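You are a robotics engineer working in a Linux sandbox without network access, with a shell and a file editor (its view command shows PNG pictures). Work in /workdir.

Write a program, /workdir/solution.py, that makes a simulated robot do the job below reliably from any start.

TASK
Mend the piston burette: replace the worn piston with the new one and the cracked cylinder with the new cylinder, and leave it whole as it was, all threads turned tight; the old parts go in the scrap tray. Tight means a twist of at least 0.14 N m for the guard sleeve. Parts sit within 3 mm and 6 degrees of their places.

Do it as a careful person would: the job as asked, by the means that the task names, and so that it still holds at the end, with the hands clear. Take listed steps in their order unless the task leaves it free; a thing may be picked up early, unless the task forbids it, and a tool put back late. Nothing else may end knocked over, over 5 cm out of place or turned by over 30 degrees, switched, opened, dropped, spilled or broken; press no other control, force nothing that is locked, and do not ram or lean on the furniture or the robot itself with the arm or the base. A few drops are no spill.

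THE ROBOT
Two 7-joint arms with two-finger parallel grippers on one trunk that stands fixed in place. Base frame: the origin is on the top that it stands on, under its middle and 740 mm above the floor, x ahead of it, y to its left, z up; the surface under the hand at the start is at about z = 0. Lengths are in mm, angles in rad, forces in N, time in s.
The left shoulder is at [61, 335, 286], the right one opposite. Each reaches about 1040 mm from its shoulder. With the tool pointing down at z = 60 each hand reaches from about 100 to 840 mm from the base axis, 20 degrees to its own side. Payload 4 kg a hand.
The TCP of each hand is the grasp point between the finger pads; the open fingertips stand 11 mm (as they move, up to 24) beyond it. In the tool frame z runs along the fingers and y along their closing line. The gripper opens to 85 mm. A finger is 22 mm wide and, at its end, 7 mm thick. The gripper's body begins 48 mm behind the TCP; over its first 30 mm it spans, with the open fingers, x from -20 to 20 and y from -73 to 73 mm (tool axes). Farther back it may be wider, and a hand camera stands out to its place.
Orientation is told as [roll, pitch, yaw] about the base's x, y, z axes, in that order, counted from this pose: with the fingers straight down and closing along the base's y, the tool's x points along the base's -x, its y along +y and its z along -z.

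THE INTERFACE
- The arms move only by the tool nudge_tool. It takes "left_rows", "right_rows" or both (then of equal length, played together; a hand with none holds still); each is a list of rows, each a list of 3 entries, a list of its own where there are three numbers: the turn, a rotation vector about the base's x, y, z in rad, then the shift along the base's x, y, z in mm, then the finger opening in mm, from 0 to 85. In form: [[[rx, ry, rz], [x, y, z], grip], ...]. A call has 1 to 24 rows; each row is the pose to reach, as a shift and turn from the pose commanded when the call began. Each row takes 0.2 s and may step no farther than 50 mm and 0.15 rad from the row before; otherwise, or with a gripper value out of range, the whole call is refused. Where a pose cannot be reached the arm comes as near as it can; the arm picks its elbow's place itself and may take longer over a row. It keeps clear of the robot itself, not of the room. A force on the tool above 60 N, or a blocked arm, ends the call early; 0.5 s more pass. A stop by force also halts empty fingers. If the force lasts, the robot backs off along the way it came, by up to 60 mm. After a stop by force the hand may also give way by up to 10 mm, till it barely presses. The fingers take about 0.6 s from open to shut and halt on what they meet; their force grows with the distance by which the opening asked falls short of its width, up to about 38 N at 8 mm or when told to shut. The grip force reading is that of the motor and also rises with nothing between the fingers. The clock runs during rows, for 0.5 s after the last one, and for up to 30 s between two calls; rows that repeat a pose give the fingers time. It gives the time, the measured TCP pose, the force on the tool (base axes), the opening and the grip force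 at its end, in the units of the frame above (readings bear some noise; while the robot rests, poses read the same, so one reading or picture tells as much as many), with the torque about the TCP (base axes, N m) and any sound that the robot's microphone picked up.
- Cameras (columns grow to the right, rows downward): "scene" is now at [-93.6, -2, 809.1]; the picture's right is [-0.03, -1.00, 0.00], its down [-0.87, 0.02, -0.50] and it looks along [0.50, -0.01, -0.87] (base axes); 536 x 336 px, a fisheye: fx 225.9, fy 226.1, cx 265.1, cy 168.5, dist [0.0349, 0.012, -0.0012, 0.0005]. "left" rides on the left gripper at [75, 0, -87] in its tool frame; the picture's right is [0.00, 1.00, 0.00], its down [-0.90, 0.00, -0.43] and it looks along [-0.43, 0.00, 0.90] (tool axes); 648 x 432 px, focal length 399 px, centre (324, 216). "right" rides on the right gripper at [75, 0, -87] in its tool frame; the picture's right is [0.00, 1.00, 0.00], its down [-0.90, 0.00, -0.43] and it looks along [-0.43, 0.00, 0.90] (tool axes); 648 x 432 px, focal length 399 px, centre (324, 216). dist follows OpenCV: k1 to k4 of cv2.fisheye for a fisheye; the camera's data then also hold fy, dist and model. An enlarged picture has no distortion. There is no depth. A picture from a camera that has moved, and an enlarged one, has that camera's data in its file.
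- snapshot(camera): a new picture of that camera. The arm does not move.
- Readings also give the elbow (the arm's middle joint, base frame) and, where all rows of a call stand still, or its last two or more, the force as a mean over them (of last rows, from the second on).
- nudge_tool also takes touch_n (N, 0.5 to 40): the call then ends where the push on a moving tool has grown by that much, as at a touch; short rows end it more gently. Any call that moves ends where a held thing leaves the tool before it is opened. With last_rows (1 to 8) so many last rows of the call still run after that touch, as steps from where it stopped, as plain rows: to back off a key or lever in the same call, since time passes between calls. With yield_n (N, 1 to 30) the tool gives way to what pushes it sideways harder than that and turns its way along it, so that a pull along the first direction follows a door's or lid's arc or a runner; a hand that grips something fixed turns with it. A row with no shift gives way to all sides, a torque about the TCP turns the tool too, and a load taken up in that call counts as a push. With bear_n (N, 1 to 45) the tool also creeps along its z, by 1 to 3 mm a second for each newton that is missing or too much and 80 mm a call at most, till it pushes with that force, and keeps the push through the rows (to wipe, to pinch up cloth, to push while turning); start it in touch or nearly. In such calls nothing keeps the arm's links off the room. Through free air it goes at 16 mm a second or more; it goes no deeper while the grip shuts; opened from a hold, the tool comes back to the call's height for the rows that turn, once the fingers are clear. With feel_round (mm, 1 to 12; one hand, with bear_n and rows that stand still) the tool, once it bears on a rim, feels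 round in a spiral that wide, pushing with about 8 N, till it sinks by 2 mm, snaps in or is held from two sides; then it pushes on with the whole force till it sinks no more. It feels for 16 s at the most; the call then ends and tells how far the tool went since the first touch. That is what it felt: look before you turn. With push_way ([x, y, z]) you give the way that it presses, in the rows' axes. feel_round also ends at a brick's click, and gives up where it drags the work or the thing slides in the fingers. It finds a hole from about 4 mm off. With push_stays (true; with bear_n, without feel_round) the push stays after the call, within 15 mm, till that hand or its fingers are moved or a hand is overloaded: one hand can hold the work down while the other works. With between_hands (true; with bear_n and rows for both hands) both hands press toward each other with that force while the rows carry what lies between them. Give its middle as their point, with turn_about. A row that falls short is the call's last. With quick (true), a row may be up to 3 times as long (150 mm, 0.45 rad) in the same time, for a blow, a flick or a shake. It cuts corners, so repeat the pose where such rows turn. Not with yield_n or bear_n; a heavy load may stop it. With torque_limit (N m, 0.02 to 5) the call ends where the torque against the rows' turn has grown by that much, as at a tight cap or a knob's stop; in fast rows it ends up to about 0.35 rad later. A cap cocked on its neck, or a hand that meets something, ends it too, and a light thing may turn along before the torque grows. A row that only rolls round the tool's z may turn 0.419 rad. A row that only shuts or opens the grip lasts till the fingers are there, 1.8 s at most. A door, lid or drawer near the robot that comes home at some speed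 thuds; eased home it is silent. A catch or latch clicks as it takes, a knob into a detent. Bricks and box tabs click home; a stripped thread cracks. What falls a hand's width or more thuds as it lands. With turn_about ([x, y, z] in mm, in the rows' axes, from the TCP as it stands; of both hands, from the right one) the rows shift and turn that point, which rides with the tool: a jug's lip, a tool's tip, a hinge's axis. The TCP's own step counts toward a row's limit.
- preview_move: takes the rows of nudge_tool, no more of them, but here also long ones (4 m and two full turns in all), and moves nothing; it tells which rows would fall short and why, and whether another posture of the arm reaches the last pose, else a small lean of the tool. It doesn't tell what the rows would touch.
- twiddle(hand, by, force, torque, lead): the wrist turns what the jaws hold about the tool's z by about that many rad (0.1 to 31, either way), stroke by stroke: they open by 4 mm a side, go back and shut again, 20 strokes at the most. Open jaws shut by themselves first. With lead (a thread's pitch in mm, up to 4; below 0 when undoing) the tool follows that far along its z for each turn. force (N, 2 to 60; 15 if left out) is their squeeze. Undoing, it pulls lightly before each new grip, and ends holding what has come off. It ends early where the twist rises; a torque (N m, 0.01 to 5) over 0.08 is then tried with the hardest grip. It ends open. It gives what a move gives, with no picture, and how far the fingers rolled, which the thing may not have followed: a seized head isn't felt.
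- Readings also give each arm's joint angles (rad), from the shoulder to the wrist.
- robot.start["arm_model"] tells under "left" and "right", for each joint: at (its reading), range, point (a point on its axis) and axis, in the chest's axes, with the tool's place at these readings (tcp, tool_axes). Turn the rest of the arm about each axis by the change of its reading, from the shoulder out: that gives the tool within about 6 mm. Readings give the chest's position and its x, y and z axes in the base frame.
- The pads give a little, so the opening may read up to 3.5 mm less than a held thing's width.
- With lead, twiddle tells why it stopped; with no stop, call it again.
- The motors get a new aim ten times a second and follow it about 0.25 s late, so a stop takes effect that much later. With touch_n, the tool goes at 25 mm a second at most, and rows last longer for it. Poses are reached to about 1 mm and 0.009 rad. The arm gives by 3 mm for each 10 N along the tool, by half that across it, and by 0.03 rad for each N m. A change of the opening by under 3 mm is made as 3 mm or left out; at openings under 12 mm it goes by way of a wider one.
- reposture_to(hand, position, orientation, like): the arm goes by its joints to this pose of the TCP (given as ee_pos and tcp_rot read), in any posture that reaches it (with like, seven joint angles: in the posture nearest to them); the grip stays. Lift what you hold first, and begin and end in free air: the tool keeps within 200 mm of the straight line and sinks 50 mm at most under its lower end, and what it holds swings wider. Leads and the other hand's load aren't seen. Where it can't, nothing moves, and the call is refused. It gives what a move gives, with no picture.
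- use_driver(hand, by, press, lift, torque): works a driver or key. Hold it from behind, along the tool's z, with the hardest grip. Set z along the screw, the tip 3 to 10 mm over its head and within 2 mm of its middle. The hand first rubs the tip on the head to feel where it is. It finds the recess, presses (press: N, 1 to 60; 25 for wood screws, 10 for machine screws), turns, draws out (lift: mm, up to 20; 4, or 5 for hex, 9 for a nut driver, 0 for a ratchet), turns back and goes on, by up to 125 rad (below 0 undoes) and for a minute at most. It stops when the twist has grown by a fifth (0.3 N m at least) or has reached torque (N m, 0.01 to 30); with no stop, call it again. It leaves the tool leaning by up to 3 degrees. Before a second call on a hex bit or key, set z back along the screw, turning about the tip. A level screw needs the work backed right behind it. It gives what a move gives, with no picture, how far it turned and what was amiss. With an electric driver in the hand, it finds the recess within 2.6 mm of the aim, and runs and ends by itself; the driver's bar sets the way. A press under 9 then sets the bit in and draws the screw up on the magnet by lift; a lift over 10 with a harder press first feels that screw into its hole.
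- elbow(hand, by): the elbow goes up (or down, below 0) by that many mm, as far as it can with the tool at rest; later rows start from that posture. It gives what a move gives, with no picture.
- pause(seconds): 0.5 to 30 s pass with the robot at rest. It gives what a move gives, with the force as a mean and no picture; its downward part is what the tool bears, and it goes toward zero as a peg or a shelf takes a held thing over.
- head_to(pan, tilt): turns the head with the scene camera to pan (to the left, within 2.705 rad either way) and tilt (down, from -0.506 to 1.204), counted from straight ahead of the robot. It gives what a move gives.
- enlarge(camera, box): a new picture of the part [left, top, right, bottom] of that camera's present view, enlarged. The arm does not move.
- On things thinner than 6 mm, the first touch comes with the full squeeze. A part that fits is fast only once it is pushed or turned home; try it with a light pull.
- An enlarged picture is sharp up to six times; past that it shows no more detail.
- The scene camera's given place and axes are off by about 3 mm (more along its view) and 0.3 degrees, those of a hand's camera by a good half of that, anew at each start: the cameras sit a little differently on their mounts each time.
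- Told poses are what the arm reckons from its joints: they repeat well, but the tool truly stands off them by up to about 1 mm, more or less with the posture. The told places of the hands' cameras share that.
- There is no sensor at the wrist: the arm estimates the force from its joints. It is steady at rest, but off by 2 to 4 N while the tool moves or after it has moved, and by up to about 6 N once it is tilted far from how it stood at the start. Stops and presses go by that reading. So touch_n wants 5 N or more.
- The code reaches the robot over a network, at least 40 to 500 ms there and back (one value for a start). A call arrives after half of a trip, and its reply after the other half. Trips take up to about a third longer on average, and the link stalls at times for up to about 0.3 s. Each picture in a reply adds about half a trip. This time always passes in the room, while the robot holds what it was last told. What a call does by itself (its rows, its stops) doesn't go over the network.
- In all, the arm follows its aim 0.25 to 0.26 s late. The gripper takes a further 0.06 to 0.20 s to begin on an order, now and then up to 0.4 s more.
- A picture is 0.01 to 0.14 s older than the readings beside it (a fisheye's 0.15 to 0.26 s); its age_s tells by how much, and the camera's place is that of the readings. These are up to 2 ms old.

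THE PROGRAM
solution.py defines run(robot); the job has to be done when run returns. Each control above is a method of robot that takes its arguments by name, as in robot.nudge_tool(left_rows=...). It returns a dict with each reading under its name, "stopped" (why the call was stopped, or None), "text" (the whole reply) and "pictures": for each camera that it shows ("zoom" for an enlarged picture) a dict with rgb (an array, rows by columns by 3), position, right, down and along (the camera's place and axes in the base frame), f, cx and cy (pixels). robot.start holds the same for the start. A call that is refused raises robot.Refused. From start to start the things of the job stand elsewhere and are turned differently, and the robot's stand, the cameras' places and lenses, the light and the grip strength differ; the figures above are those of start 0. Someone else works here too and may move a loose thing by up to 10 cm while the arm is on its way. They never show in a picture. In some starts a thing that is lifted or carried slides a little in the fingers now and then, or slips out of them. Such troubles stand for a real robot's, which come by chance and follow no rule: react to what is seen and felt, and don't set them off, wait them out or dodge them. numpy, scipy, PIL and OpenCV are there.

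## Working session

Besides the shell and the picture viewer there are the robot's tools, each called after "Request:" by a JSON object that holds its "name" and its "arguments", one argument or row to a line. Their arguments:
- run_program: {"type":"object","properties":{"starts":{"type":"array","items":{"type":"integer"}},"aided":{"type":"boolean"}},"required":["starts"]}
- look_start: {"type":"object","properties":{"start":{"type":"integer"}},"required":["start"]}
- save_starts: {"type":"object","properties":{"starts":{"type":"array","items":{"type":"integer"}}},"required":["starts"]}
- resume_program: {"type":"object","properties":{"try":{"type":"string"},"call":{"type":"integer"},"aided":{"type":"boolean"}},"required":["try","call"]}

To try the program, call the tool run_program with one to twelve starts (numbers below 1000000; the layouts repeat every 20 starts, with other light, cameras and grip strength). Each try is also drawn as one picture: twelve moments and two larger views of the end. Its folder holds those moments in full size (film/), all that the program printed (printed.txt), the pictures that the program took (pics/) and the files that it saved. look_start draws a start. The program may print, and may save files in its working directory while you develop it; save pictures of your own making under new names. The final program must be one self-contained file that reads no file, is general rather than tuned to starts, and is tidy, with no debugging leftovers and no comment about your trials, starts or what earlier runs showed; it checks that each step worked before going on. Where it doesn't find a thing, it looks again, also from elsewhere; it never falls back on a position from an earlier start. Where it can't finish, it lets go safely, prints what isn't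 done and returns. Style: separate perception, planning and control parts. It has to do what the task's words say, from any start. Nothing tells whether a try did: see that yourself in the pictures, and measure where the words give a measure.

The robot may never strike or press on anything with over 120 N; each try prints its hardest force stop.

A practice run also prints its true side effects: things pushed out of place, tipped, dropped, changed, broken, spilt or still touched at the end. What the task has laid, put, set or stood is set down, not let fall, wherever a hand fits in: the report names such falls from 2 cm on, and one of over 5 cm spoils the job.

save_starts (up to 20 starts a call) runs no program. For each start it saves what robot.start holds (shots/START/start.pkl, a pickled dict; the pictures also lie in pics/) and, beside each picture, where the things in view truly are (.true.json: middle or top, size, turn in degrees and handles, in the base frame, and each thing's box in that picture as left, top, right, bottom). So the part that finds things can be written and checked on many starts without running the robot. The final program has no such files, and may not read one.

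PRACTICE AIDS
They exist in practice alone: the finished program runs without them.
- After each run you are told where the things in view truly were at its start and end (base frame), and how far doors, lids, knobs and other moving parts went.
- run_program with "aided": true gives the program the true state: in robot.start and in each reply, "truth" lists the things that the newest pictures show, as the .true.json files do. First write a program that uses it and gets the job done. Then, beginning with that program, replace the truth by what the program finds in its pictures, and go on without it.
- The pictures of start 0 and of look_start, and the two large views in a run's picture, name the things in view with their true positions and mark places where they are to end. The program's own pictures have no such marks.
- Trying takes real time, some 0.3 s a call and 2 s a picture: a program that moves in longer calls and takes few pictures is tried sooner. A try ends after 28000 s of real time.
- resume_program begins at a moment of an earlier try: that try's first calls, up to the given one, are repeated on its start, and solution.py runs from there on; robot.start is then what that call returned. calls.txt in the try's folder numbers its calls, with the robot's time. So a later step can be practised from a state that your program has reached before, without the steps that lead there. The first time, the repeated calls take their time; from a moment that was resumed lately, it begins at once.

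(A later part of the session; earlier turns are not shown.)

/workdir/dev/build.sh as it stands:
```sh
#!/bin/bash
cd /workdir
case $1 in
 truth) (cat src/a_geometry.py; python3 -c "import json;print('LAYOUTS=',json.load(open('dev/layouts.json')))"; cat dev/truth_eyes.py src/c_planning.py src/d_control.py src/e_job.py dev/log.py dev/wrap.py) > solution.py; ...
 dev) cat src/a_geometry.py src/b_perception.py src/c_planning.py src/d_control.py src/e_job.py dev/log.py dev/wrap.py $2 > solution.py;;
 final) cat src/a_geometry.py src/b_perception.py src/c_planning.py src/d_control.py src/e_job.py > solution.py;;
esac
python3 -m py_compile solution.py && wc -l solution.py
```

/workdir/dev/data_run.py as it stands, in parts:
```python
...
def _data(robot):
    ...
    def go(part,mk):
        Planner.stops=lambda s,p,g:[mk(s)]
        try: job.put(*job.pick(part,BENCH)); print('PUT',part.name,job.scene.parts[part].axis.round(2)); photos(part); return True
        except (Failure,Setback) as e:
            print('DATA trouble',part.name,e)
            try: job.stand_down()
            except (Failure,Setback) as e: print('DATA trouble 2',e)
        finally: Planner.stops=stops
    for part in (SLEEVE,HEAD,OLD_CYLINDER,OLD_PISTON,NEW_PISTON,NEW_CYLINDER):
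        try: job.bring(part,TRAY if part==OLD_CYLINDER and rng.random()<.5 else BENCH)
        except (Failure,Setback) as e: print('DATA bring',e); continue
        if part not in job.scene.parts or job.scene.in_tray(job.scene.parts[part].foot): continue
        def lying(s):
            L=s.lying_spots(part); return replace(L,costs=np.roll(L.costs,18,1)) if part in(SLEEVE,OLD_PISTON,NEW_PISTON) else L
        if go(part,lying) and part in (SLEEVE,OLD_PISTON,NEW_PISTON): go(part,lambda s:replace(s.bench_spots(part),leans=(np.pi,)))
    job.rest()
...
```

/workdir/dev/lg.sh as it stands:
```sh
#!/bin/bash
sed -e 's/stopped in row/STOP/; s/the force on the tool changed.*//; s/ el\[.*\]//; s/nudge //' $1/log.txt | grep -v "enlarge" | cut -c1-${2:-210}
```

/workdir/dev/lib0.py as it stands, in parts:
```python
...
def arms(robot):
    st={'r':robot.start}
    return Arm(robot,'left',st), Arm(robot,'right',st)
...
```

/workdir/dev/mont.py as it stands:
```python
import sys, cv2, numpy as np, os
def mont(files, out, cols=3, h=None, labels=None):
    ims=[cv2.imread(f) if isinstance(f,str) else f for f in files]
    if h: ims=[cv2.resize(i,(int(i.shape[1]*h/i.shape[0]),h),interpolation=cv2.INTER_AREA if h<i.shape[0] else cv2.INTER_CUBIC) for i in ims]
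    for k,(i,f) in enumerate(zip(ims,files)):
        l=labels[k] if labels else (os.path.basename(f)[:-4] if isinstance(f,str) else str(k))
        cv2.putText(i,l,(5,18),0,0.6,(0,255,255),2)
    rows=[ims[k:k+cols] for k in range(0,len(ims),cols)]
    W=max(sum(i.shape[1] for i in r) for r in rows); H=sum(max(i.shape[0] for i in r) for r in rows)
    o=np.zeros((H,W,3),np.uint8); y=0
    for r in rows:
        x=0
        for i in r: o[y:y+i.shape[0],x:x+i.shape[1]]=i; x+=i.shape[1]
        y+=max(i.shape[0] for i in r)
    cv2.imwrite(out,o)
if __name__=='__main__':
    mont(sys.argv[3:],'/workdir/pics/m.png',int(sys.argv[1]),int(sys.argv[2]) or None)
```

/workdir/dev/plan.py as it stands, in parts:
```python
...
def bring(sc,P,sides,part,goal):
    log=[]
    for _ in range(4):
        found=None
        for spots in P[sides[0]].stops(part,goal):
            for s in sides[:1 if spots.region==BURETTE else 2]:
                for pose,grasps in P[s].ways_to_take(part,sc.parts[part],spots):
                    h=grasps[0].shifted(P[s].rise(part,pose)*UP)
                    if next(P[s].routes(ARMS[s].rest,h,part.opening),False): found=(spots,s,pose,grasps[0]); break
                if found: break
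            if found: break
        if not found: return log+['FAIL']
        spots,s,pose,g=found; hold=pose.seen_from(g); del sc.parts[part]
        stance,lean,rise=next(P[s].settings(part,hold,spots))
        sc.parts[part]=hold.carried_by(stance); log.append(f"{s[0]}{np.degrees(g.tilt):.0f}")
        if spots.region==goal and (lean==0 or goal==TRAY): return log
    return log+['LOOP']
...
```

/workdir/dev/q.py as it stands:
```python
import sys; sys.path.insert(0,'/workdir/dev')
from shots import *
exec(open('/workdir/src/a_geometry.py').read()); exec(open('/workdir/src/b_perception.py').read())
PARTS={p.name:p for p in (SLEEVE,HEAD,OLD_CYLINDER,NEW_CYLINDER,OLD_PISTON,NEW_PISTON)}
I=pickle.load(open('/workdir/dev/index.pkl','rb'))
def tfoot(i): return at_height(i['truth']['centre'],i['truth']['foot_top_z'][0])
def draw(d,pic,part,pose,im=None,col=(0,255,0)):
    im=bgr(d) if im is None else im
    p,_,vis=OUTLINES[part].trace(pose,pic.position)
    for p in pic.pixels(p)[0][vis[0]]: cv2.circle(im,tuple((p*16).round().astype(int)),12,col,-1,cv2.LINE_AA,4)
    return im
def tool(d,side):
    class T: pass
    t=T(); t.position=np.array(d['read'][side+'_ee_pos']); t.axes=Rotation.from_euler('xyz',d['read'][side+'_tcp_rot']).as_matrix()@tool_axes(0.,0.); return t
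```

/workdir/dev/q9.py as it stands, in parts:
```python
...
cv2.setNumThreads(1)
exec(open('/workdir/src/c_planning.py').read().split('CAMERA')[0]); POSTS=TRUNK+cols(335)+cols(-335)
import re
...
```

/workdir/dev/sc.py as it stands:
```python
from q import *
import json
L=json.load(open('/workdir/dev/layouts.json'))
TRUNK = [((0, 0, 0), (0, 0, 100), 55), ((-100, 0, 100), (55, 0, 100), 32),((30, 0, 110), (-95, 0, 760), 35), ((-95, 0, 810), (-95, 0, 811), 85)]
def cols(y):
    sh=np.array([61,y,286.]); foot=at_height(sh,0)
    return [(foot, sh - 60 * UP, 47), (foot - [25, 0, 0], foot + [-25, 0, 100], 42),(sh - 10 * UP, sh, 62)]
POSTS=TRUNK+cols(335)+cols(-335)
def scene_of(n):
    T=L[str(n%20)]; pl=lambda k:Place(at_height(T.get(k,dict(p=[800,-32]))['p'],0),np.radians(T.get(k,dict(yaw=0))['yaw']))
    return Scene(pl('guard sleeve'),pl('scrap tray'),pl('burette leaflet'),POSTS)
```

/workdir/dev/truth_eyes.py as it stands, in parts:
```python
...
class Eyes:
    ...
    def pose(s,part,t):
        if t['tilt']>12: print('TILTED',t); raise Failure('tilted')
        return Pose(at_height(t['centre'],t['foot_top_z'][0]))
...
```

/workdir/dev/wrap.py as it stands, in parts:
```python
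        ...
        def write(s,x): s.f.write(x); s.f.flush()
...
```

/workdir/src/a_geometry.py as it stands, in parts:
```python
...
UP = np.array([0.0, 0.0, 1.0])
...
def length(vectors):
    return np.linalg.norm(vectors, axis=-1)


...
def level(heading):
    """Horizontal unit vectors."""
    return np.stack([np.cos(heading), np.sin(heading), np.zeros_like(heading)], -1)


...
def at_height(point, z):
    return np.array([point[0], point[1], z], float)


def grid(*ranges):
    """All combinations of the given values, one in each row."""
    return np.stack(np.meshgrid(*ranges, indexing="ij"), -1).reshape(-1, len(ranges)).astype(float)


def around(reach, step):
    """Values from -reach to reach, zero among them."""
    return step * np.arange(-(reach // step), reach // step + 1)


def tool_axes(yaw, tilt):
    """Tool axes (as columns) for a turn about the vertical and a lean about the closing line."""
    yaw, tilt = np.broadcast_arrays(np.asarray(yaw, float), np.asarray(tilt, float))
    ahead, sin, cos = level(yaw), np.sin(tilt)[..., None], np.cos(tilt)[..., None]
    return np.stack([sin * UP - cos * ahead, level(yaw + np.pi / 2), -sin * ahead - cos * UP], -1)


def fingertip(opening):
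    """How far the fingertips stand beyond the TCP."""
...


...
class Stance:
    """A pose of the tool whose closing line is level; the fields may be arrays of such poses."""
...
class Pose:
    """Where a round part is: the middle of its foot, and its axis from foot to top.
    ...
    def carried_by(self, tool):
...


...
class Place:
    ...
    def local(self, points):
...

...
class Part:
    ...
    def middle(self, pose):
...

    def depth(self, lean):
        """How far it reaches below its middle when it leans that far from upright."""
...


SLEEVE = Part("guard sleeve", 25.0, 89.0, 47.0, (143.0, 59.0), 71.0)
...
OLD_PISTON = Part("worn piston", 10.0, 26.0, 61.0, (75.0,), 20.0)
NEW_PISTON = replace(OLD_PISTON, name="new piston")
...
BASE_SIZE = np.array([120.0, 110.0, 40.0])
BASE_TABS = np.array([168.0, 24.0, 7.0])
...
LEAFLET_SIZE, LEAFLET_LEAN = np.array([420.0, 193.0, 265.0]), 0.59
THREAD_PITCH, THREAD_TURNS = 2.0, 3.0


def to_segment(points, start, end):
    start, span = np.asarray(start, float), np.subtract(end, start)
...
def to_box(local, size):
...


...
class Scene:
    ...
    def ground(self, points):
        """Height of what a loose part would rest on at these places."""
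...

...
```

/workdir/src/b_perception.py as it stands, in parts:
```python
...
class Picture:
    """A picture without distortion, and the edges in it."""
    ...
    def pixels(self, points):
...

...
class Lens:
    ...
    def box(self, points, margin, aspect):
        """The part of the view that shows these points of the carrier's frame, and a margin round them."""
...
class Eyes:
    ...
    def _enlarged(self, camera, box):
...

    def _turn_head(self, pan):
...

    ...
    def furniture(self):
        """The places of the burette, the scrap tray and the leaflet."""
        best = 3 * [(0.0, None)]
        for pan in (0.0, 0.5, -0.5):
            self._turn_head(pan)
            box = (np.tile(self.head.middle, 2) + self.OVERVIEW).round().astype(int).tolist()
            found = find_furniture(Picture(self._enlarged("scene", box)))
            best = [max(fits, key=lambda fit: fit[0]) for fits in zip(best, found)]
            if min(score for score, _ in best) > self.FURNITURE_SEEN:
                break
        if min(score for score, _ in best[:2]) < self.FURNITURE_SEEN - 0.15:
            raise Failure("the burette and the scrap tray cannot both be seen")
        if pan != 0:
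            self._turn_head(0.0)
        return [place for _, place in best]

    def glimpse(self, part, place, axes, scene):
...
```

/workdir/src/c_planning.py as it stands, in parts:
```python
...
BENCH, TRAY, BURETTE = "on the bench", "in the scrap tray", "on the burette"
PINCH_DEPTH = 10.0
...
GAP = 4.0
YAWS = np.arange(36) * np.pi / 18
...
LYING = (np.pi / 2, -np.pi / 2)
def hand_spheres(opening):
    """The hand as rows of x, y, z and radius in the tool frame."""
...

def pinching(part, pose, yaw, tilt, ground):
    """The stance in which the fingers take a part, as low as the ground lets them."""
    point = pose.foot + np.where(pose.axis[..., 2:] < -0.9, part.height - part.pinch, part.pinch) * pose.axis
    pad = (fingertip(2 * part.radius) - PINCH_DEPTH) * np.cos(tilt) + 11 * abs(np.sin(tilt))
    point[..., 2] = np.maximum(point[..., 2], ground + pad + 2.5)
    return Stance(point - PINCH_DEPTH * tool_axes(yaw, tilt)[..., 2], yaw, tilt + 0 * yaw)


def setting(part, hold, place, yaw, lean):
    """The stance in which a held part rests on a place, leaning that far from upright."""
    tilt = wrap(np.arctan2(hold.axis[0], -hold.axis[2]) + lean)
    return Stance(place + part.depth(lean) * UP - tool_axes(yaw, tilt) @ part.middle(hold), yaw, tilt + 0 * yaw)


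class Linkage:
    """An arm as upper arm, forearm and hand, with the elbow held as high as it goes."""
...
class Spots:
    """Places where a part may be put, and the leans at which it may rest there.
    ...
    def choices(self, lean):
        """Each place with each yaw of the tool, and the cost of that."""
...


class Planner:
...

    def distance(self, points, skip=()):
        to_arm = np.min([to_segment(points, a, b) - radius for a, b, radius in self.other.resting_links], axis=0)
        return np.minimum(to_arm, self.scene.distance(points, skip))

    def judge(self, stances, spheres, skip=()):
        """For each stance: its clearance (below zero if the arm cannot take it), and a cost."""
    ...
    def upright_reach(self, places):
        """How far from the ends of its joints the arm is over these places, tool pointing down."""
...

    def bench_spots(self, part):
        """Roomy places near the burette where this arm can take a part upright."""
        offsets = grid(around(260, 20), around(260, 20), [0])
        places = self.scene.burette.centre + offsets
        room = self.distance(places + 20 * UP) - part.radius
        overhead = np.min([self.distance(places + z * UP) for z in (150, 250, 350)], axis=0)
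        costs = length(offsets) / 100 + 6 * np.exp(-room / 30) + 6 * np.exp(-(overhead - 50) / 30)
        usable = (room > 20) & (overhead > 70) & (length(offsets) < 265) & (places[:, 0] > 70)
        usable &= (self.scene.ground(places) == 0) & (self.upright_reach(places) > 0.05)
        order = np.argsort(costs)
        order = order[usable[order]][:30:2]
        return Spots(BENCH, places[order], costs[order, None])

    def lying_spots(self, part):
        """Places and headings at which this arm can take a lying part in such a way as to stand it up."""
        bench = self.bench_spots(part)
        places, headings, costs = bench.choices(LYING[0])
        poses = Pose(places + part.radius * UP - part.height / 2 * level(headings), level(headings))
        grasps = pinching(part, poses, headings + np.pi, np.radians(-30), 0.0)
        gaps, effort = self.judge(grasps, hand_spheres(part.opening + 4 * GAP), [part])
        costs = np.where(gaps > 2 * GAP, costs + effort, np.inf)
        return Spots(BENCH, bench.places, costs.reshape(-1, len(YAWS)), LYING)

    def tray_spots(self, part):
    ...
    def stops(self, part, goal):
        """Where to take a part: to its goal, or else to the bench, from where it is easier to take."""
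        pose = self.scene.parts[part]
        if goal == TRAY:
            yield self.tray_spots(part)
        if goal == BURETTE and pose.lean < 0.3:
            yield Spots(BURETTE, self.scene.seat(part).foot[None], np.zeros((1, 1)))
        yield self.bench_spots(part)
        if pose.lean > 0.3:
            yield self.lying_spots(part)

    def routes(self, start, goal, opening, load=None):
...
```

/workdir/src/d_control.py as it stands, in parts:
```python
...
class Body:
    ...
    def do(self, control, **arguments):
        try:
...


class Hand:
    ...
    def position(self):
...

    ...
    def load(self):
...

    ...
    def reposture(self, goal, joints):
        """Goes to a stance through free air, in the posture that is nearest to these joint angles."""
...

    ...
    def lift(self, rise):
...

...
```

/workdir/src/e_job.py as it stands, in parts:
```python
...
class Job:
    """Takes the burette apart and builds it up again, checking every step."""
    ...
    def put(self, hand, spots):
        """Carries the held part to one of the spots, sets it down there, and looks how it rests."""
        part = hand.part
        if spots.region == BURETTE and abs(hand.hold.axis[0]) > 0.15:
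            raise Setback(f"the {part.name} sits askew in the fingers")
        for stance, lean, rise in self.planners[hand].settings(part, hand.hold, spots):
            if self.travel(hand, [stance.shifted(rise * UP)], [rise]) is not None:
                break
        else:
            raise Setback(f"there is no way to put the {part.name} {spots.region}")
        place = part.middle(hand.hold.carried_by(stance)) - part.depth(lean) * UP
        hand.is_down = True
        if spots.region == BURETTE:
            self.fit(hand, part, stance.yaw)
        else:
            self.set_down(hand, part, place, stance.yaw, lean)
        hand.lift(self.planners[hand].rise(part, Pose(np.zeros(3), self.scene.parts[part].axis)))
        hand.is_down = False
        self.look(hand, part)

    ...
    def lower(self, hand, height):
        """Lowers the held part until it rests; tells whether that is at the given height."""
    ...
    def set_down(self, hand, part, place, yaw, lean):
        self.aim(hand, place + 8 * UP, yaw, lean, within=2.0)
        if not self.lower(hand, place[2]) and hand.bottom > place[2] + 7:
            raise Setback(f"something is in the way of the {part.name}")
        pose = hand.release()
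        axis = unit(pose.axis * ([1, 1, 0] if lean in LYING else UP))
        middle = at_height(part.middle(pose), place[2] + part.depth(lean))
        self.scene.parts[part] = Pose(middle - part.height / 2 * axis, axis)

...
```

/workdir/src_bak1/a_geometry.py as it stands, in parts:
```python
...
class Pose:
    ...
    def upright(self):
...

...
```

View /workdir/pics/m.png

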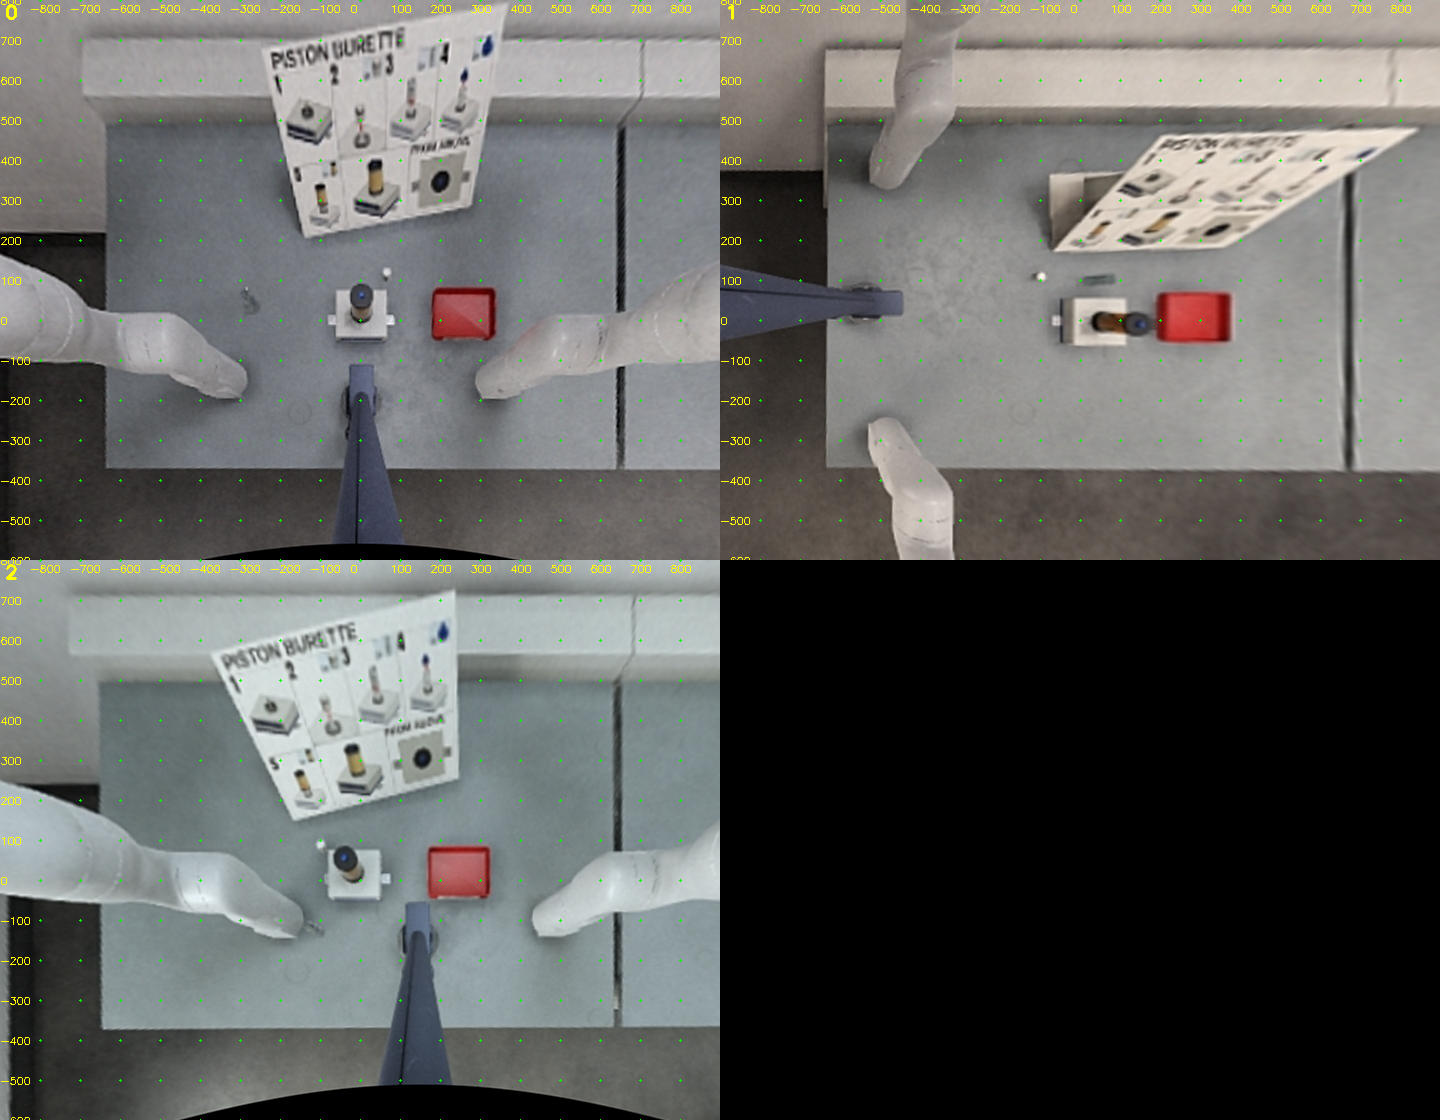

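```bash
cd /workdir; python3 - <<'E'
def edit(p,pairs):
    s=open(p).read()
    for a,b in pairs:
        assert s.count(a)==1,(s.count(a),a)
        s=s.replace(a,b)
    open(p,'w').write(s)
edit('src/a_geometry.py',[
('''THREAD_PITCH, THREAD_TURNS = 2.0, 3.0
''','''THREAD_PITCH, THREAD_TURNS = 2.0, 3.0
# The bench that the burette is clamped to, measured from the burette.
BENCH_SIDES, BENCH_FRONT, RAIL, RAIL_TOP, WALL = 640.0, 370.0, 480.0, 75.0, 600.0
'''),
('''    def distance(self, points, skip=()):
        """Distance of points from all that stands on the bench."""
        boss, on_base = Pose(self.burette.centre), self.burette.local(points)
        distances = [to_box(on_base, BASE_SIZE), to_box(on_base, BASE_TABS),
''','''    def on_bench(self, points, margin):
        sideways, back, _ = np.moveaxis(self.burette.local(points), -1, 0)
        return (np.abs(sideways) < BENCH_SIDES - margin) & (margin - BENCH_FRONT < back) & (back < RAIL - margin)

    def distance(self, points, skip=()):
        """Distance of points from all that stands on the bench and behind it."""
        boss, on_base = Pose(self.burette.centre), self.burette.local(points)
        distances = [to_box(on_base, BASE_SIZE), to_box(on_base, BASE_TABS),
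                     np.maximum(RAIL - on_base[..., 1], on_base[..., 2] - RAIL_TOP), WALL - on_base[..., 1],
'''),
])
edit('src/b_perception.py',[
('''        return [place for _, place in best]
''','''        burette, tray, leaflet = (place for _, place in best)
        if burette.local(leaflet.centre)[1] < 0:
            burette = replace(burette, heading=burette.heading + np.pi)
        return burette, tray, leaflet
'''),
])
edit('src/c_planning.py',[
('''def pinching(part, pose, yaw, tilt, ground):
    """The stance in which the fingers take a part, as low as the ground lets them."""
    point = pose.foot + np.where(pose.axis[..., 2:] < -0.9, part.height - part.pinch, part.pinch) * pose.axis
    pad = (fingertip(2 * part.radius) - PINCH_DEPTH) * np.cos(tilt) + 11 * abs(np.sin(tilt))
    point[..., 2] = np.maximum(point[..., 2], ground + pad + 2.5)
    return Stance(point - PINCH_DEPTH * tool_axes(yaw, tilt)[..., 2], yaw, tilt + 0 * yaw)
''','''def off_ground(part, position, yaw, tilt, ground):
    """A stance, raised if need be so that fingers shut on the part stay clear of the ground."""
    lowest = ground + fingertip(2 * part.radius) * np.cos(tilt) + 11 * abs(np.sin(tilt)) + 2.5
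    return Stance(position + np.multiply.outer(np.maximum(lowest - position[..., 2], 0), UP), yaw, tilt + 0 * yaw)


def pinching(part, pose, yaw, tilt, ground):
    """The stance in which the fingers take a part."""
    point = pose.foot + np.where(pose.axis[..., 2:] < -0.9, part.height - part.pinch, part.pinch) * pose.axis
    return off_ground(part, point - PINCH_DEPTH * tool_axes(yaw, tilt)[..., 2], yaw, tilt, ground)
'''),
('''    return Stance(place + part.depth(lean) * UP - tool_axes(yaw, tilt) @ part.middle(hold), yaw, tilt + 0 * yaw)
''','''    position = place + part.depth(lean) * UP - tool_axes(yaw, tilt) @ part.middle(hold)
    return off_ground(part, position, yaw, tilt, place[..., 2] if lean in LYING else 0.0)
'''),
('''    def bench_spots(self, part):
        """Roomy places near the burette where this arm can take a part upright."""
        offsets = grid(around(260, 20), around(260, 20), [0])
''','''    def bench_spots(self, part, reach=265, step=20, count=15):
        """Roomy places near the burette where this arm can take a part upright."""
        offsets = grid(around(reach, step), around(reach, step), [0])
'''),
('''        usable = (room > 20) & (overhead > 70) & (length(offsets) < 265) & (places[:, 0] > 70)
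        usable &= (self.scene.ground(places) == 0) & (self.upright_reach(places) > 0.05)
        order = np.argsort(costs)
        order = order[usable[order]][:30:2]
''','''        usable = (room > 20) & (overhead > 70) & (length(offsets) < reach) & self.scene.on_bench(places, 100)
        usable &= (places[:, 0] > 70) & (self.scene.ground(places) == 0) & (self.upright_reach(places) > 0.05)
        order = np.argsort(costs)
        order = order[usable[order]][:2 * count:2]
'''),
('''    def lying_spots(self, part):
        """Places and headings at which this arm can take a lying part in such a way as to stand it up."""
        bench = self.bench_spots(part)
        places, headings, costs = bench.choices(LYING[0])
        poses = Pose(places + part.radius * UP - part.height / 2 * level(headings), level(headings))
        grasps = pinching(part, poses, headings + np.pi, np.radians(-30), 0.0)
        gaps, effort = self.judge(grasps, hand_spheres(part.opening + 4 * GAP), [part])
        costs = np.where(gaps > 2 * GAP, costs + effort, np.inf)
        return Spots(BENCH, bench.places, costs.reshape(-1, len(YAWS)), LYING)
''','''    def turning_spots(self, part, spots, lying):
        """The spots for a part that is lying or else upside down, weighed by how well
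        this arm can take it from there with the tilt that a quarter turn needs."""
        places, yaws, costs = spots.choices(0.0)
        axes = level(yaws) if lying else np.tile(-UP, (len(yaws), 1))
        poses = Pose(places + part.depth(lying * np.pi / 2) * UP - part.height / 2 * axes, axes)
        grasps = pinching(part, poses, yaws + np.pi, np.radians(-30 if lying else 60), 0.0)
        gaps, effort = self.judge(grasps, hand_spheres(part.opening + 4 * GAP), [part])
        costs = (costs + np.where(gaps > 2 * GAP, effort, 100)).reshape(-1, len(YAWS))
        return Spots(BENCH, spots.places, *((costs, LYING) if lying else (costs.min(1, keepdims=True), (np.pi,))))
'''),
('''        yield self.bench_spots(part)
        if pose.lean > 0.3:
            yield self.lying_spots(part)
''','''        if pose.lean < 0.3:
            yield self.bench_spots(part)
        spots = self.bench_spots(part, reach=500, step=40, count=60)
        yield spots
        if pose.lean > 0.3:
            yield self.turning_spots(part, spots, lying=True)
            yield self.turning_spots(part, spots, lying=False)
'''),
])
edit('src/e_job.py',[
('''        if not self.lower(hand, place[2]) and hand.bottom > place[2] + 7:
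''','''        self.lower(hand, place[2])
        if hand.position[2] > setting(part, hand.hold, place, yaw, lean).position[2] + 7:
'''),
('''        place = part.middle(hand.hold.carried_by(stance)) - part.depth(lean) * UP
''','''        middle = part.middle(hand.hold.carried_by(stance))
        place = at_height(middle, self.scene.ground(middle))
'''),
])
s=open('dev/plan.py').read()
s=s.replace("for _ in range(4):","for _ in range(6):").replace("sc.parts[part]=hold.carried_by(stance);","q=hold.carried_by(stance); m=part.middle(q); sc.parts[part]=q if spots.region==BURETTE else Pose(q.foot+(sc.ground(m)+part.depth(lean)-m[2])*UP,q.axis);")
open('dev/plan.py','w').write(s)
E
cd dev; time python3 plan4.py 60 lying inv 2>&1 | cut -c1-330
```

```text
Counter({('lying', 'ok'): 43, ('inv', 'ok'): 33, ('lying', 'FAIL'): 16, ('inv', 'FAIL'): 2, ('lying', 'LOOP'): 1, ('inv', 'LOOP'): 1})
Counter({2: 30, 3: 18, 1: 15, 4: 12, 5: 1}) max t 15
('lying', 1, 'FAIL', 'worn piston', [229.0, 23.0], ['FAIL'], 11, 24, 1)
('lying', 2, 'FAIL', 'valve head', [316.0, -34.0], ['FAIL'], -96, 20, 0)
('lying', 3, 'FAIL', 'valve head', [78.0, 240.0], ['FAIL'], -127, 45, 0)
('lying', 6, 'FAIL', 'worn piston', [285.0, 156.0], ['FAIL'], -90, 22, 0)
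('lying', 7, 'FAIL', 'guard sleeve', [306.0, -64.0], ['FAIL'], 102, 43, 0)
('lying', 9, 'FAIL', 'worn piston', [220.0, 132.0], ['FAIL'], -48, 22, 0)
('lying', 13, 'FAIL', 'guard sleeve', [156.0, 89.0], ['FAIL'], 164, 27, 0)
('lying', 15, 'FAIL', 'guard sleeve', [211.0, -148.0], ['FAIL'], 18, 54, 0)
('lying', 3, 'FAIL', 'guard sleeve', [213.0, 207.0], ['FAIL'], -171, 24, 0)
('lying', 4, 'FAIL', 'worn piston', [468.0, -16.0], ['FAIL'], -157, 14, 1)
('lying', 5, 'FAIL', 'new piston', [173.0, 191.0], ['FAIL'], 148, 24, 0)
('lying', 8, 'FAIL', 'new cylinder', [293.0, 325.0], ['FAIL'], 13, 31, 1)
('lying', 12, 'FAIL', 'guard sleeve', [61.0, 87.0], ['FAIL'], 130, 51, 0)
('lying', 17, 'FAIL', 'valve head', [307.0, 115.0], ['FAIL'], 98, 43, 0)
('lying', 0, 'FAIL', 'new piston', [327.0, -228.0], ['FAIL'], 24, 24, 0)
('lying', 3, 'LOOP', 'new piston', [194.0, 292.0], ['r0', 'r0', 'r0', 'r0', 'r0', 'r0', 'LOOP'], -23, 66, 2)
('lying', 13, 'FAIL', 'valve head', [150.0, 54.0], ['FAIL'], -47, 28, 0)
('inv', 9, 'FAIL', 'worn piston', [220.0, 132.0], ['FAIL'], -180, 22, 1)
('inv', 4, 'FAIL', 'worn piston', [468.0, -16.0], ['FAIL'], -180, 14, 1)
('inv', 3, 'LOOP', 'new piston', [194.0, 292.0], ['r-15', 'r0', 'r0', 'r0', 'r0', 'r0', 'LOOP'], -180, 66, 7)
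real	2m45.201s
user	5m21.079s
sys	0m0.877s
```

```bash
cd /workdir; python3 - <<'E'
s=open('dev/data_run.py').read()
s=s.replace("L=s.lying_spots(part); return replace(L,costs=np.roll(L.costs,18,1)) if part in(SLEEVE,OLD_PISTON,NEW_PISTON) else L","return replace(s.bench_spots(part,500,40,60),leans=LYING)")
s=s.replace("if go(part,lying) and part in (SLEEVE,OLD_PISTON,NEW_PISTON): go(part,lambda s:replace(s.bench_spots(part),leans=(np.pi,)))",
"""def relay(s):
            L=s.turning_spots(part,s.bench_spots(part,500,40,60),True); return replace(L,costs=np.roll(L.costs,18,1))
        inv=lambda s:replace(s.bench_spots(part,500,40,60),leans=(np.pi,))
        if go(part,lying) and part in (SLEEVE,OLD_PISTON,NEW_PISTON): go(part,inv) or (go(part,relay) and go(part,inv))""")
open('dev/data_run.py','w').write(s)
E
cat dev/probe.py dev/data_run.py > dev/_x.py; dev/build.sh dev dev/_x.py
```

```text
1782 solution.py
```

Request:
{"name": "run_program", "arguments": {
  "starts": [58,48,59],
  "aided": true
}}

```text
start 58: the program ran to its end; ended at 812 s after 478 calls; force stops 0; side effects: none; picture: runs/034_start58/film.png
truly, at the start (base frame, mm): new cylinder middle [243.0, 266.0, 35.0], turned -2.0 degrees; guard sleeve middle [208.0, 0.0, 92.0], turned -90.0 degrees; scrap top [218.0, -250.0, 4.0], turned -90.0 degrees; burette leaflet middle [546.0, -47.0, 133.0], turned -79.0 degrees; scrap tray middle [218.0, -250.0, 14.0], turned -90.0 degrees
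truly, at the end (base frame, mm): 
PUT valve head [0.36 0.93 0.  ]
Trying again: the worn piston has left the fingers.
DATA trouble worn piston the worn piston is not quite where it was
PUT new piston [-0.93 -0.36  0.  ]
DATA trouble new piston no hand can get at the new piston
PUT new piston [0. 1. 0.]
PUT new piston [-0. -0. -1.]
PUT new cylinder [-0.86 -0.52  0.  ] cpu 49

start 48: the program ran to its end; ended at 1048 s after 626 calls; force stops 0; side effects: none; picture: runs/034_start48/film.png
truly, at the start (base frame, mm): new piston middle [302.0, 190.0, 13.0], turned -27.0 degrees; new cylinder middle [179.0, 335.0, 35.0], turned -125.0 degrees; valve head middle [258.0, 100.0, 125.0], turned -90.0 degrees; guard sleeve middle [258.0, 100.0, 92.0], turned -90.0 degrees; scrap top [268.0, -150.0, 4.0], turned -90.0 degrees; burette leaflet middle [528.0, 135.0, 133.0], turned -79.0 degrees; scrap tray middle [268.0, -150.0, 14.0], turned -90.0 degrees
truly, at the end (base frame, mm): new piston middle [342.0, 216.0, 13.0], turned 28.0 degrees; new cylinder middle [257.0, 261.0, 13.0], turned 60.0 degrees; valve head middle [576.0, -221.0, 14.0], turned 10.0 degrees; guard sleeve middle [97.0, 140.0, 25.0], turned 140.0 degrees; worn piston middle [256.0, 303.0, 13.0], turned -17.0 degrees; cracked cylinder middle [179.0, 219.0, 13.0], turned 100.0 degrees; scrap top [268.0, -150.0, 4.0], turned -90.0 degrees
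DATA trouble worn piston no hand can get at the worn piston
PUT worn piston [-0.02 -1.    0.  ]
PUT worn piston [-0. -0. -1.]
PUT new piston [ 0.64 -0.77  0.  ]
DATA trouble new piston no hand can get at the new piston
PUT new piston [-0. -1.  0.]
PUT new piston [-0. -0. -1.]
PUT new cylinder [ 0.87 -0.5   0.  ] cpu 52

start 59: the program crashed; ended at 659 s after 387 calls; force stops 0; side effects: pb old piston is still touched; picture: runs/034_start59/film.png
truly, at the start (base frame, mm): new piston middle [426.0, 66.0, 13.0], turned 9.0 degrees; new cylinder middle [553.0, 56.0, 35.0], turned 43.0 degrees; valve head middle [550.0, -42.0, 125.0], turned 0.0 degrees; guard sleeve middle [550.0, -42.0, 92.0], turned 0.0 degrees; scrap top [800.0, -32.0, 4.0], turned 0.0 degrees; burette leaflet middle [673.0, 231.0, 133.0], turned 2.0 degrees
truly, at the end (base frame, mm): new piston middle [426.0, 66.0, 13.0], turned 9.0 degrees; new cylinder middle [553.0, 56.0, 35.0], turned 43.0 degrees; valve head middle [350.0, -41.0, 18.0], turned 19.0 degrees; guard sleeve middle [591.0, -244.0, 45.0], turned 68.0 degrees; worn piston middle [670.0, -122.0, 40.0], turned -107.0 degrees; cracked cylinder middle [411.0, -181.0, 35.0], turned 0.0 degrees; scrap top [800.0, -32.0, 4.0], turned 0.0 degrees; scrap tray middle [800.0, -32.0, 14.0], turned 0.0 degrees; burette leaflet middle [673.0, 231.0, 133.0], turned 2.0 degrees
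DATA trouble guard sleeve something is in the way of the guard sleeve
PUT guard sleeve [-0.36 -0.93  0.  ]
PUT guard sleeve [-0. -0. -1.]
DATA trouble valve head something is in the way of the valve head
DATA trouble cracked cylinder something is in the way of the cracked cylinder
PUT worn piston [-0.24 -0.97  0.  ]
DATA trouble worn piston the right hand fell short
DATA trouble 2 the right hand fell short cpu 37
Traceback (most recent call last):
  File "solution.py", line 1691, in run
    try: _run(spy)
         ~~~~^^^^^
  File "solution.py", line 1780, in _data
    if go(part,lying) and part in (SLEEVE,OLD_PISTON,NEW_PISTON): go(part,inv) or (go(part,relay) and go(part,inv))
                                                                                   ~~^^^^^^^^^^^^
  File "solution.py", line 1765, in go
    try: job.put(*job.pick(part,BENCH)); print('PUT',part.name,job.scene.parts[part].axis.round(2)); photos(part); return True
                  ~~~~~~~~^^^^^^^^^^^^
  File "solution.py", line 1451, in pick
    for pose, grasps in planner.ways_to_take(part, self.scene.parts[part], spots):
                                                   ~~~~~~~~~~~~~~~~^^^^^^
KeyError: Part(name='worn piston', radius=10.0, height=26.0, seat=61.0, mouths=(75.0,), pinch=20.0)
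```

```bash
cd /workdir; grep -h -v "^  " runs/034_*/log.txt | cut -c1-150; dev/lg.sh runs/034_start59 250 | grep -B9 -A3 "DATA trouble" | cut -c1-250 | head -70
```

```text
PUT guard sleeve [ 0.17 -0.98  0.  ]
DATA trouble guard sleeve no hand can get at the guard sleeve
PUT guard sleeve [-0.77 -0.64  0.  ]
DATA trouble guard sleeve something is in the way of the guard sleeve
PUT valve head [ 0.17 -0.98  0.  ]
PUT cracked cylinder [0.98 0.17 0.  ]
PUT worn piston [ 0.77 -0.64  0.  ]
DATA trouble worn piston no hand can get at the worn piston
PUT worn piston [-0.02 -1.    0.  ]
PUT worn piston [-0. -0. -1.]
PUT new piston [ 0.64 -0.77  0.  ]
DATA trouble new piston no hand can get at the new piston
PUT new piston [-0. -1.  0.]
PUT new piston [-0. -0. -1.]
PUT new cylinder [ 0.87 -0.5   0.  ]
PUT guard sleeve [0.17 0.98 0.  ]
DATA trouble guard sleeve no hand can get at the guard sleeve
PUT guard sleeve [0.87 0.5  0.  ]
PUT guard sleeve [-0. -0. -1.]
PUT valve head [0.36 0.93 0.  ]
Trying again: the worn piston has left the fingers.
DATA trouble worn piston the worn piston is not quite where it was
PUT new piston [-0.93 -0.36  0.  ]
DATA trouble new piston no hand can get at the new piston
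PUT new piston [0. 1. 0.]
PUT new piston [-0. -0. -1.]
PUT new cylinder [-0.86 -0.52  0.  ]
PUT guard sleeve [-0. -1.  0.]
DATA trouble guard sleeve something is in the way of the guard sleeve
PUT guard sleeve [-0.36 -0.93  0.  ]
PUT guard sleeve [-0. -0. -1.]
DATA trouble valve head something is in the way of the valve head
DATA trouble cracked cylinder something is in the way of the cracked cylinder
PUT worn piston [-0.24 -0.97  0.  ]
DATA trouble worn piston the right hand fell short
DATA trouble 2 the right hand fell short
  #130 r2  t264.0 [665.8, -186.4, 34.9] [0.002, -0.258, -1.573] F[-1.1, 0.1, -0.4] Mz0.38 w49.5 g42.0 j7 0.901
  #131 r5  t265.5 [666.5, -185.3, 92.2] [-0.007, -0.267, -1.571] F[-2.6, -0.2, -0.3] Mz0.25 w49.5 g41.9 j7 0.951
  EYE grip guard sleeve 0.64 [ 666.6 -160.6   81.5] [-0.   -1.   -0.02] err [-0.4  0.4 -0.5] tilt 90 moved [ 0.1  0.1 -0.9] [0.01 0.   0.03]
  #134 r23  t271.4 [630.2, -293.1, 69.7] [0.017, 1.281, -1.557] F[1.1, -4.4, -0.3] Mz0.38 w49.5 g41.8 j7 1.925
  EYE grip guard sleeve 0.7 [ 630.3 -281.7   94.4] [ 0.   -0.05 -1.  ] err [0.3 1.3 1.4] tilt 178 moved [0.8 0.2 2. ] [-0.01  0.   -0.04]
  #136 r7 {'touch_n': 15} t274.5 [630.5, -292.6, 30.2] [-0.002, 1.313, -1.577] F[-2.1, -3.7, 5.5] Mz0.04 w49.5 g41.3 j7 1.977
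  #137 r15 {'touch_n': 8} t276.2 [631.3, -292.7, 29.1] [-0.002, 1.304, -1.581] F[2.5, -4.5, 2.9] Mz0.72 w49.5 g41.6 j7 1.976 STOP 6 (right hand): 
  #138 r14 {'touch_n': 8} t277.6 [630.5, -293.0, 29.8] [-0.002, 1.313, -1.574] F[1.3, -6.2, 2.9] Mz0.62 w49.5 g42.0 j7 1.979 STOP 4 (right hand): 
  #139 r15 {'touch_n': 8} t279.4 [630.7, -293.0, 29.0] [-0.002, 1.306, -1.578] F[1.6, -3.3, 3.1] Mz0.59 w49.5 g42.1 j7 1.977 STOP 6 (right hand): 
DATA trouble guard sleeve something is in the way of the guard sleeve
  #140 r2  t280.3 [630.6, -293.0, 53.8] [0.002, 1.325, -1.566] F[0.1, -6.6, 0.2] Mz0.13 w49.5 g42.5 j7 1.958
  EYE grip guard sleeve 0.7 [ 630.7 -282.3   76.4] [ 0.    0.01 -1.  ] err [ 0.7  1.7 -0.6] tilt 179 moved [-2.5  0.2  0.5] [0.   0.   0.01]
  #143 r15  t284.8 [585.5, -263.8, 135.4] [-0.005, 0.653, -2.182] F[-1.1, -3.6, -0.4] Mz0.14 w49.5 g42.1 j7 1.258
--
  #251 r4  t442.4 [371.8, -39.1, 77.9] [0.004, -0.262, -2.442] F[-1.4, -0.3, -1.1] Mz0.11 w27.5 g42.2 j7 -0.087
  EYE grip valve head 0.75 [369.6 -40.8  64.5] [0.   0.01 1.  ] err [-0.4 -0.8 -0.5] tilt 0 moved [-0.5 -0.2  0.9] [ 0.01 -0.   -0.  ]
  #254 r14  t446.6 [553.3, -112.6, 132.0] [-0.002, 0.59, -1.974] F[0.3, -2.0, -0.7] Mz0.18 w27.5 g41.8 j7 1.086
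  #255 r13  t449.7 [709.7, -175.6, 64.3] [-0.014, 1.316, -1.583] F[-0.7, -2.9, 0.2] Mz0.25 w27.5 g42.3 j7 1.859
  EYE grip valve head 0.88 [ 709.6 -162.2   61.7] [ 0. -1.  0.] err [-0.4  0.8 -0.3] tilt 90 moved [ 0.1 -0.1 -0. ] [-0.  0.  0.]
  #257 r6 {'touch_n': 15} t452.6 [710.6, -175.0, 29.0] [-0.002, 1.302, -1.576] F[-0.4, -5.6, 6.6] Mz0.33 w27.5 g42.2 j7 1.899
  #258 r16 {'touch_n': 8} t454.6 [710.5, -174.7, 27.1] [0.0, 1.283, -1.576] F[0.9, -4.7, 1.5] Mz0.37 w27.5 g41.8 j7 1.892 STOP 7 (right hand): 
  #259 r14 {'touch_n': 8} t456.6 [711.8, -174.1, 25.9] [-0.002, 1.272, -1.585] F[0.4, -5.5, 3.5] Mz0.37 w27.5 g41.5 j7 1.887 STOP 7 (right hand): 
  #260 r13 {'touch_n': 8} t458.0 [711.9, -174.5, 26.3] [-0.002, 1.275, -1.583] F[-1.3, -4.3, 2.6] Mz0.11 w27.5 g41.7 j7 1.888 STOP 4 (right hand): 
DATA trouble valve head something is in the way of the valve head
  #261 r2  t459.2 [710.8, -175.1, 51.8] [-0.005, 1.288, -1.58] F[1.3, -5.4, -0.3] Mz0.34 w27.5 g42.0 j7 1.866
  EYE grip valve head 0.86 [ 710.9 -161.7   48.9] [-0.   -1.    0.03] err [-0.1  0.3 -0.1] tilt 89 moved [0.1 0.  0.1] [-0. -0.  0.]
  #264 r24  t465.6 [350.7, -39.7, 78.2] [-0.005, -0.251, -2.265] F[-3.1, -0.8, -1.9] Mz0.23 w27.5 g41.6 j7 -0.024
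--
  #294 r4  t508.5 [413.3, -161.5, 111.6] [-0.003, -0.262, -2.794] F[-0.4, -0.7, -0.4] Mz0.08 w26.0 g41.8 j7 -0.086
  EYE grip cracked cylinder 0.74 [ 410.1 -162.3   80.4] [ 0. -0.  1.] err [-1.9 -0.3 -2.6] tilt 0 moved [-0.6 -0.2  2.1] [-0.  0.  0.]
  #297 r15  t512.9 [572.1, -200.4, 166.5] [0.002, 0.581, -2.145] F[-0.7, -2.3, -1.1] Mz0.18 w26.0 g42.1 j7 1.058
  #298 r15  t516.6 [709.8, -232.9, 63.6] [-0.005, 1.309, -1.574] F[2.9, -3.6, 0.5] Mz0.59 w26.0 g42.2 j7 1.887
  EYE grip cracked cylinder 0.75 [ 709.8 -202.2   60.8] [ 0. -1.  0.] err [-0.2  1.8 -1.2] tilt 90 moved [ 0.2  0.  -0.6] [ 0. -0. -0.]
  #300 r6 {'touch_n': 15} t519.6 [710.7, -233.2, 28.9] [0.0, 1.302, -1.574] F[-0.1, -3.2, 4.3] Mz0.13 w26.0 g42.1 j7 1.927
  #301 r17 {'touch_n': 8} t521.4 [710.8, -233.1, 28.5] [-0.002, 1.297, -1.576] F[-0.3, -4.3, 4.3] Mz0.12 w26.0 g42.0 j7 1.925 STOP 6 (right hand): 
  #302 r16 {'touch_n': 8} t523.3 [710.9, -233.6, 28.2] [-0.001, 1.293, -1.576] F[0.0, -5.8, 4.2] Mz0.21 w26.0 g41.5 j7 1.925 STOP 7 (right hand): 
  #303 r16 {'touch_n': 8} t525.0 [710.7, -233.5, 28.7] [-0.002, 1.301, -1.576] F[2.4, -5.8, 4.0] Mz0.49 w26.0 g41.3 j7 1.927 STOP 5 (right hand): 
DATA trouble cracked cylinder something is in the way of the cracked cylinder
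  #304 r2  t526.0 [710.1, -232.5, 49.6] [-0.004, 1.316, -1.58] F[0.4, -4.5, -1.8] Mz0.16 w26.0 g41.8 j7 1.909
  EYE grip cracked cylinder 0.79 [ 710.2 -201.9   47.3] [-0.01 -1.   -0.  ] err [ 0.2  1.1 -0.7] tilt 90 moved [ 0.1 -0.  -0.2] [ 0.  0. -0.]
  #307 r15  t530.5 [591.0, -212.4, 165.4] [-0.003, 0.696, -2.061] F[0.6, -2.2, -0.1] Mz0.39 w26.0 g41.8 j7 1.262
--
  #377 r1  t642.0 [706.1, -246.4, 70.4] [0.0, -0.267, -1.82] F[-2.9, -0.9, -0.2] Mz0.32 w36.5 g0.0 j7 1.072
  #378 r7 {'touch_n': 15} t644.5 [705.5, -246.6, 28.0] [-0.004, -0.26, -1.81] F[-2.5, -1.3, -0.7] Mz0.2 w36.5 g0.1 j7 1.066
  #379 r2  t646.4 [705.4, -246.5, 28.2] [-0.004, -0.26, -1.81] F[-2.4, -1.3, -0.6] Mz0.2 w20.0 g42.8 j7 1.066
  #380 r4  t647.9 [705.9, -246.6, 70.5] [0.002, -0.267, -1.812] F[-2.8, -0.7, -1.4] Mz0.16 w20.0 g42.4 j7 1.077
  EYE grip worn piston 0.57 [ 706.9 -242.3   52.1] [-0.24 -0.97 -0.  ] err [-0.1  0.7  0.1] tilt 90 moved [-0.2 -0.1  0.1] [0.   0.   0.01]
  #383 r13  t651.8 [688.1, -189.1, 129.0] [-0.004, 0.581, -1.588] F[0.3, -1.6, -0.9] Mz0.18 w20.0 g42.4 j7 1.686
  #384 r12  t654.9 [673.7, -140.5, 56.5] [0.002, 1.298, -1.393] F[1.2, -4.0, 0.7] Mz0.34 w19.5 g42.7 j7 2.084
  EYE grip worn piston 0.58 [ 670.5 -122.3   60.8] [ 0. -0. -1.] err [-0.5 -0.3 -0.2] tilt 179 moved [0.  0.1 0.1] [0. 0. 0.]
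  #386 r6 {'touch_n': 15} t657.7 [674.9, -139.7, 25.8] [0.0, 1.269, -1.405] F[-3.8, -3.5, 13.2] Mz-0.16 w19.5 g43.3 j7 2.105
DATA trouble worn piston the right hand fell short
  #387 r2  t658.6 [673.0, -140.5, 36.3] [0.0, 1.298, -1.395] F[1.0, -4.1, 1.1] Mz0.25 w19.5 g42.5 j7 2.1
DATA trouble 2 the right hand fell short
```

```bash
cd /workdir; cat > dev/prof_run.py <<'E'

def _prof(robot):
    job=Job(robot)
    for hand in job.hands:
        hand.lift(max(400 - hand.position[2], 0)); hand.reposture(job.arms[hand].rest, Linkage.REST_JOINTS)
    job.eyes._turn_head(0.0); hand=job.hands[1]
    for k,(yaw,roll) in enumerate(((np.pi*1.5,np.pi/2),(np.pi*1.5,-np.pi/2),(np.pi*1.5,0))):
        A=tool_axes(yaw,1.5)@Rotation.from_rotvec([0,0,roll]).as_matrix()
        o=Rotation.from_matrix(A @ tool_axes(0.0, 0.0).T).as_euler("xyz")
        try: job.body.do("reposture_to",hand='right',position=[200,130,380],orientation=o.tolist())
        except Setback as e: print(e); continue
        robot.tag=dict(kind='prof',part='x')
        job.eyes._enlarged('scene',job.eyes.head.box(np.array([hand.position,hand.position-330*hand.axes[:,2]]),60,1.6))
_run=_prof
E
dev/build.sh dev dev/prof_run.py
```

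```text
1709 solution.py
```

Request:
{"name": "run_program", "arguments": {
  "starts": [59],
  "aided": true
}}

```text
start 59: the program ran to its end; ended at 44 s after 12 calls; force stops 0; side effects: none; picture: runs/035_start59/film.png
truly, at the start (base frame, mm): new piston middle [426.0, 66.0, 13.0], turned 9.0 degrees; new cylinder middle [553.0, 56.0, 35.0], turned 43.0 degrees; valve head middle [550.0, -42.0, 125.0], turned 0.0 degrees; guard sleeve middle [550.0, -42.0, 92.0], turned 0.0 degrees; scrap top [800.0, -32.0, 4.0], turned 0.0 degrees; burette leaflet middle [673.0, 231.0, 133.0], turned 2.0 degrees
truly, at the end (base frame, mm): new piston middle [426.0, 66.0, 13.0], turned 9.0 degrees; new cylinder middle [553.0, 56.0, 35.0], turned 43.0 degrees; valve head middle [550.0, -42.0, 125.0], turned 0.0 degrees; guard sleeve middle [550.0, -42.0, 92.0], turned 0.0 degrees; scrap top [800.0, -32.0, 4.0], turned 0.0 degrees
 cpu 0
```

```bash
cd /workdir/dev; cat > q12.py <<'E'
from sc import *
from mont import mont
exec(open('/workdir/src/c_planning.py').read())
ims=[]
for f in sorted(glob.glob('/workdir/runs/035_start59/shot*.pkl'))[1:]:
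    d=load(f); h=tool(d,'right'); pic=Picture(d['cam'])
    k=1 if abs(h.axes[2,1])>.7 else 0
    zs=np.arange(40,-360,-.5); xs=np.arange(-120,120,.5)
    P=h.position+zs[None,:,None]*h.axes[:,2]+xs[:,None,None]*h.axes[:,1-k]
    im=cv2.remap(bgr(d),pic.pixels(P).astype(np.float32),None,cv2.INTER_CUBIC)
    for s in hand_spheres(85): cv2.circle(im,(int((40-s[2])*2),int((s[1-k]+120)*2)),int(2*s[3]),(0,255,0),1)
    for z in range(0,-360,-50): cv2.putText(im,str(z),((40-z)*2-10,12),0,.4,(0,255,255),1)
    for x in range(-100,120,20): cv2.putText(im,str(x),(0,(x+120)*2+4),0,.4,(0,255,255),1)
    ims.append(im)
mont(ims,'/workdir/pics/m.png',2,480)
E
python3 q12.py
```

```text
(no output)
```

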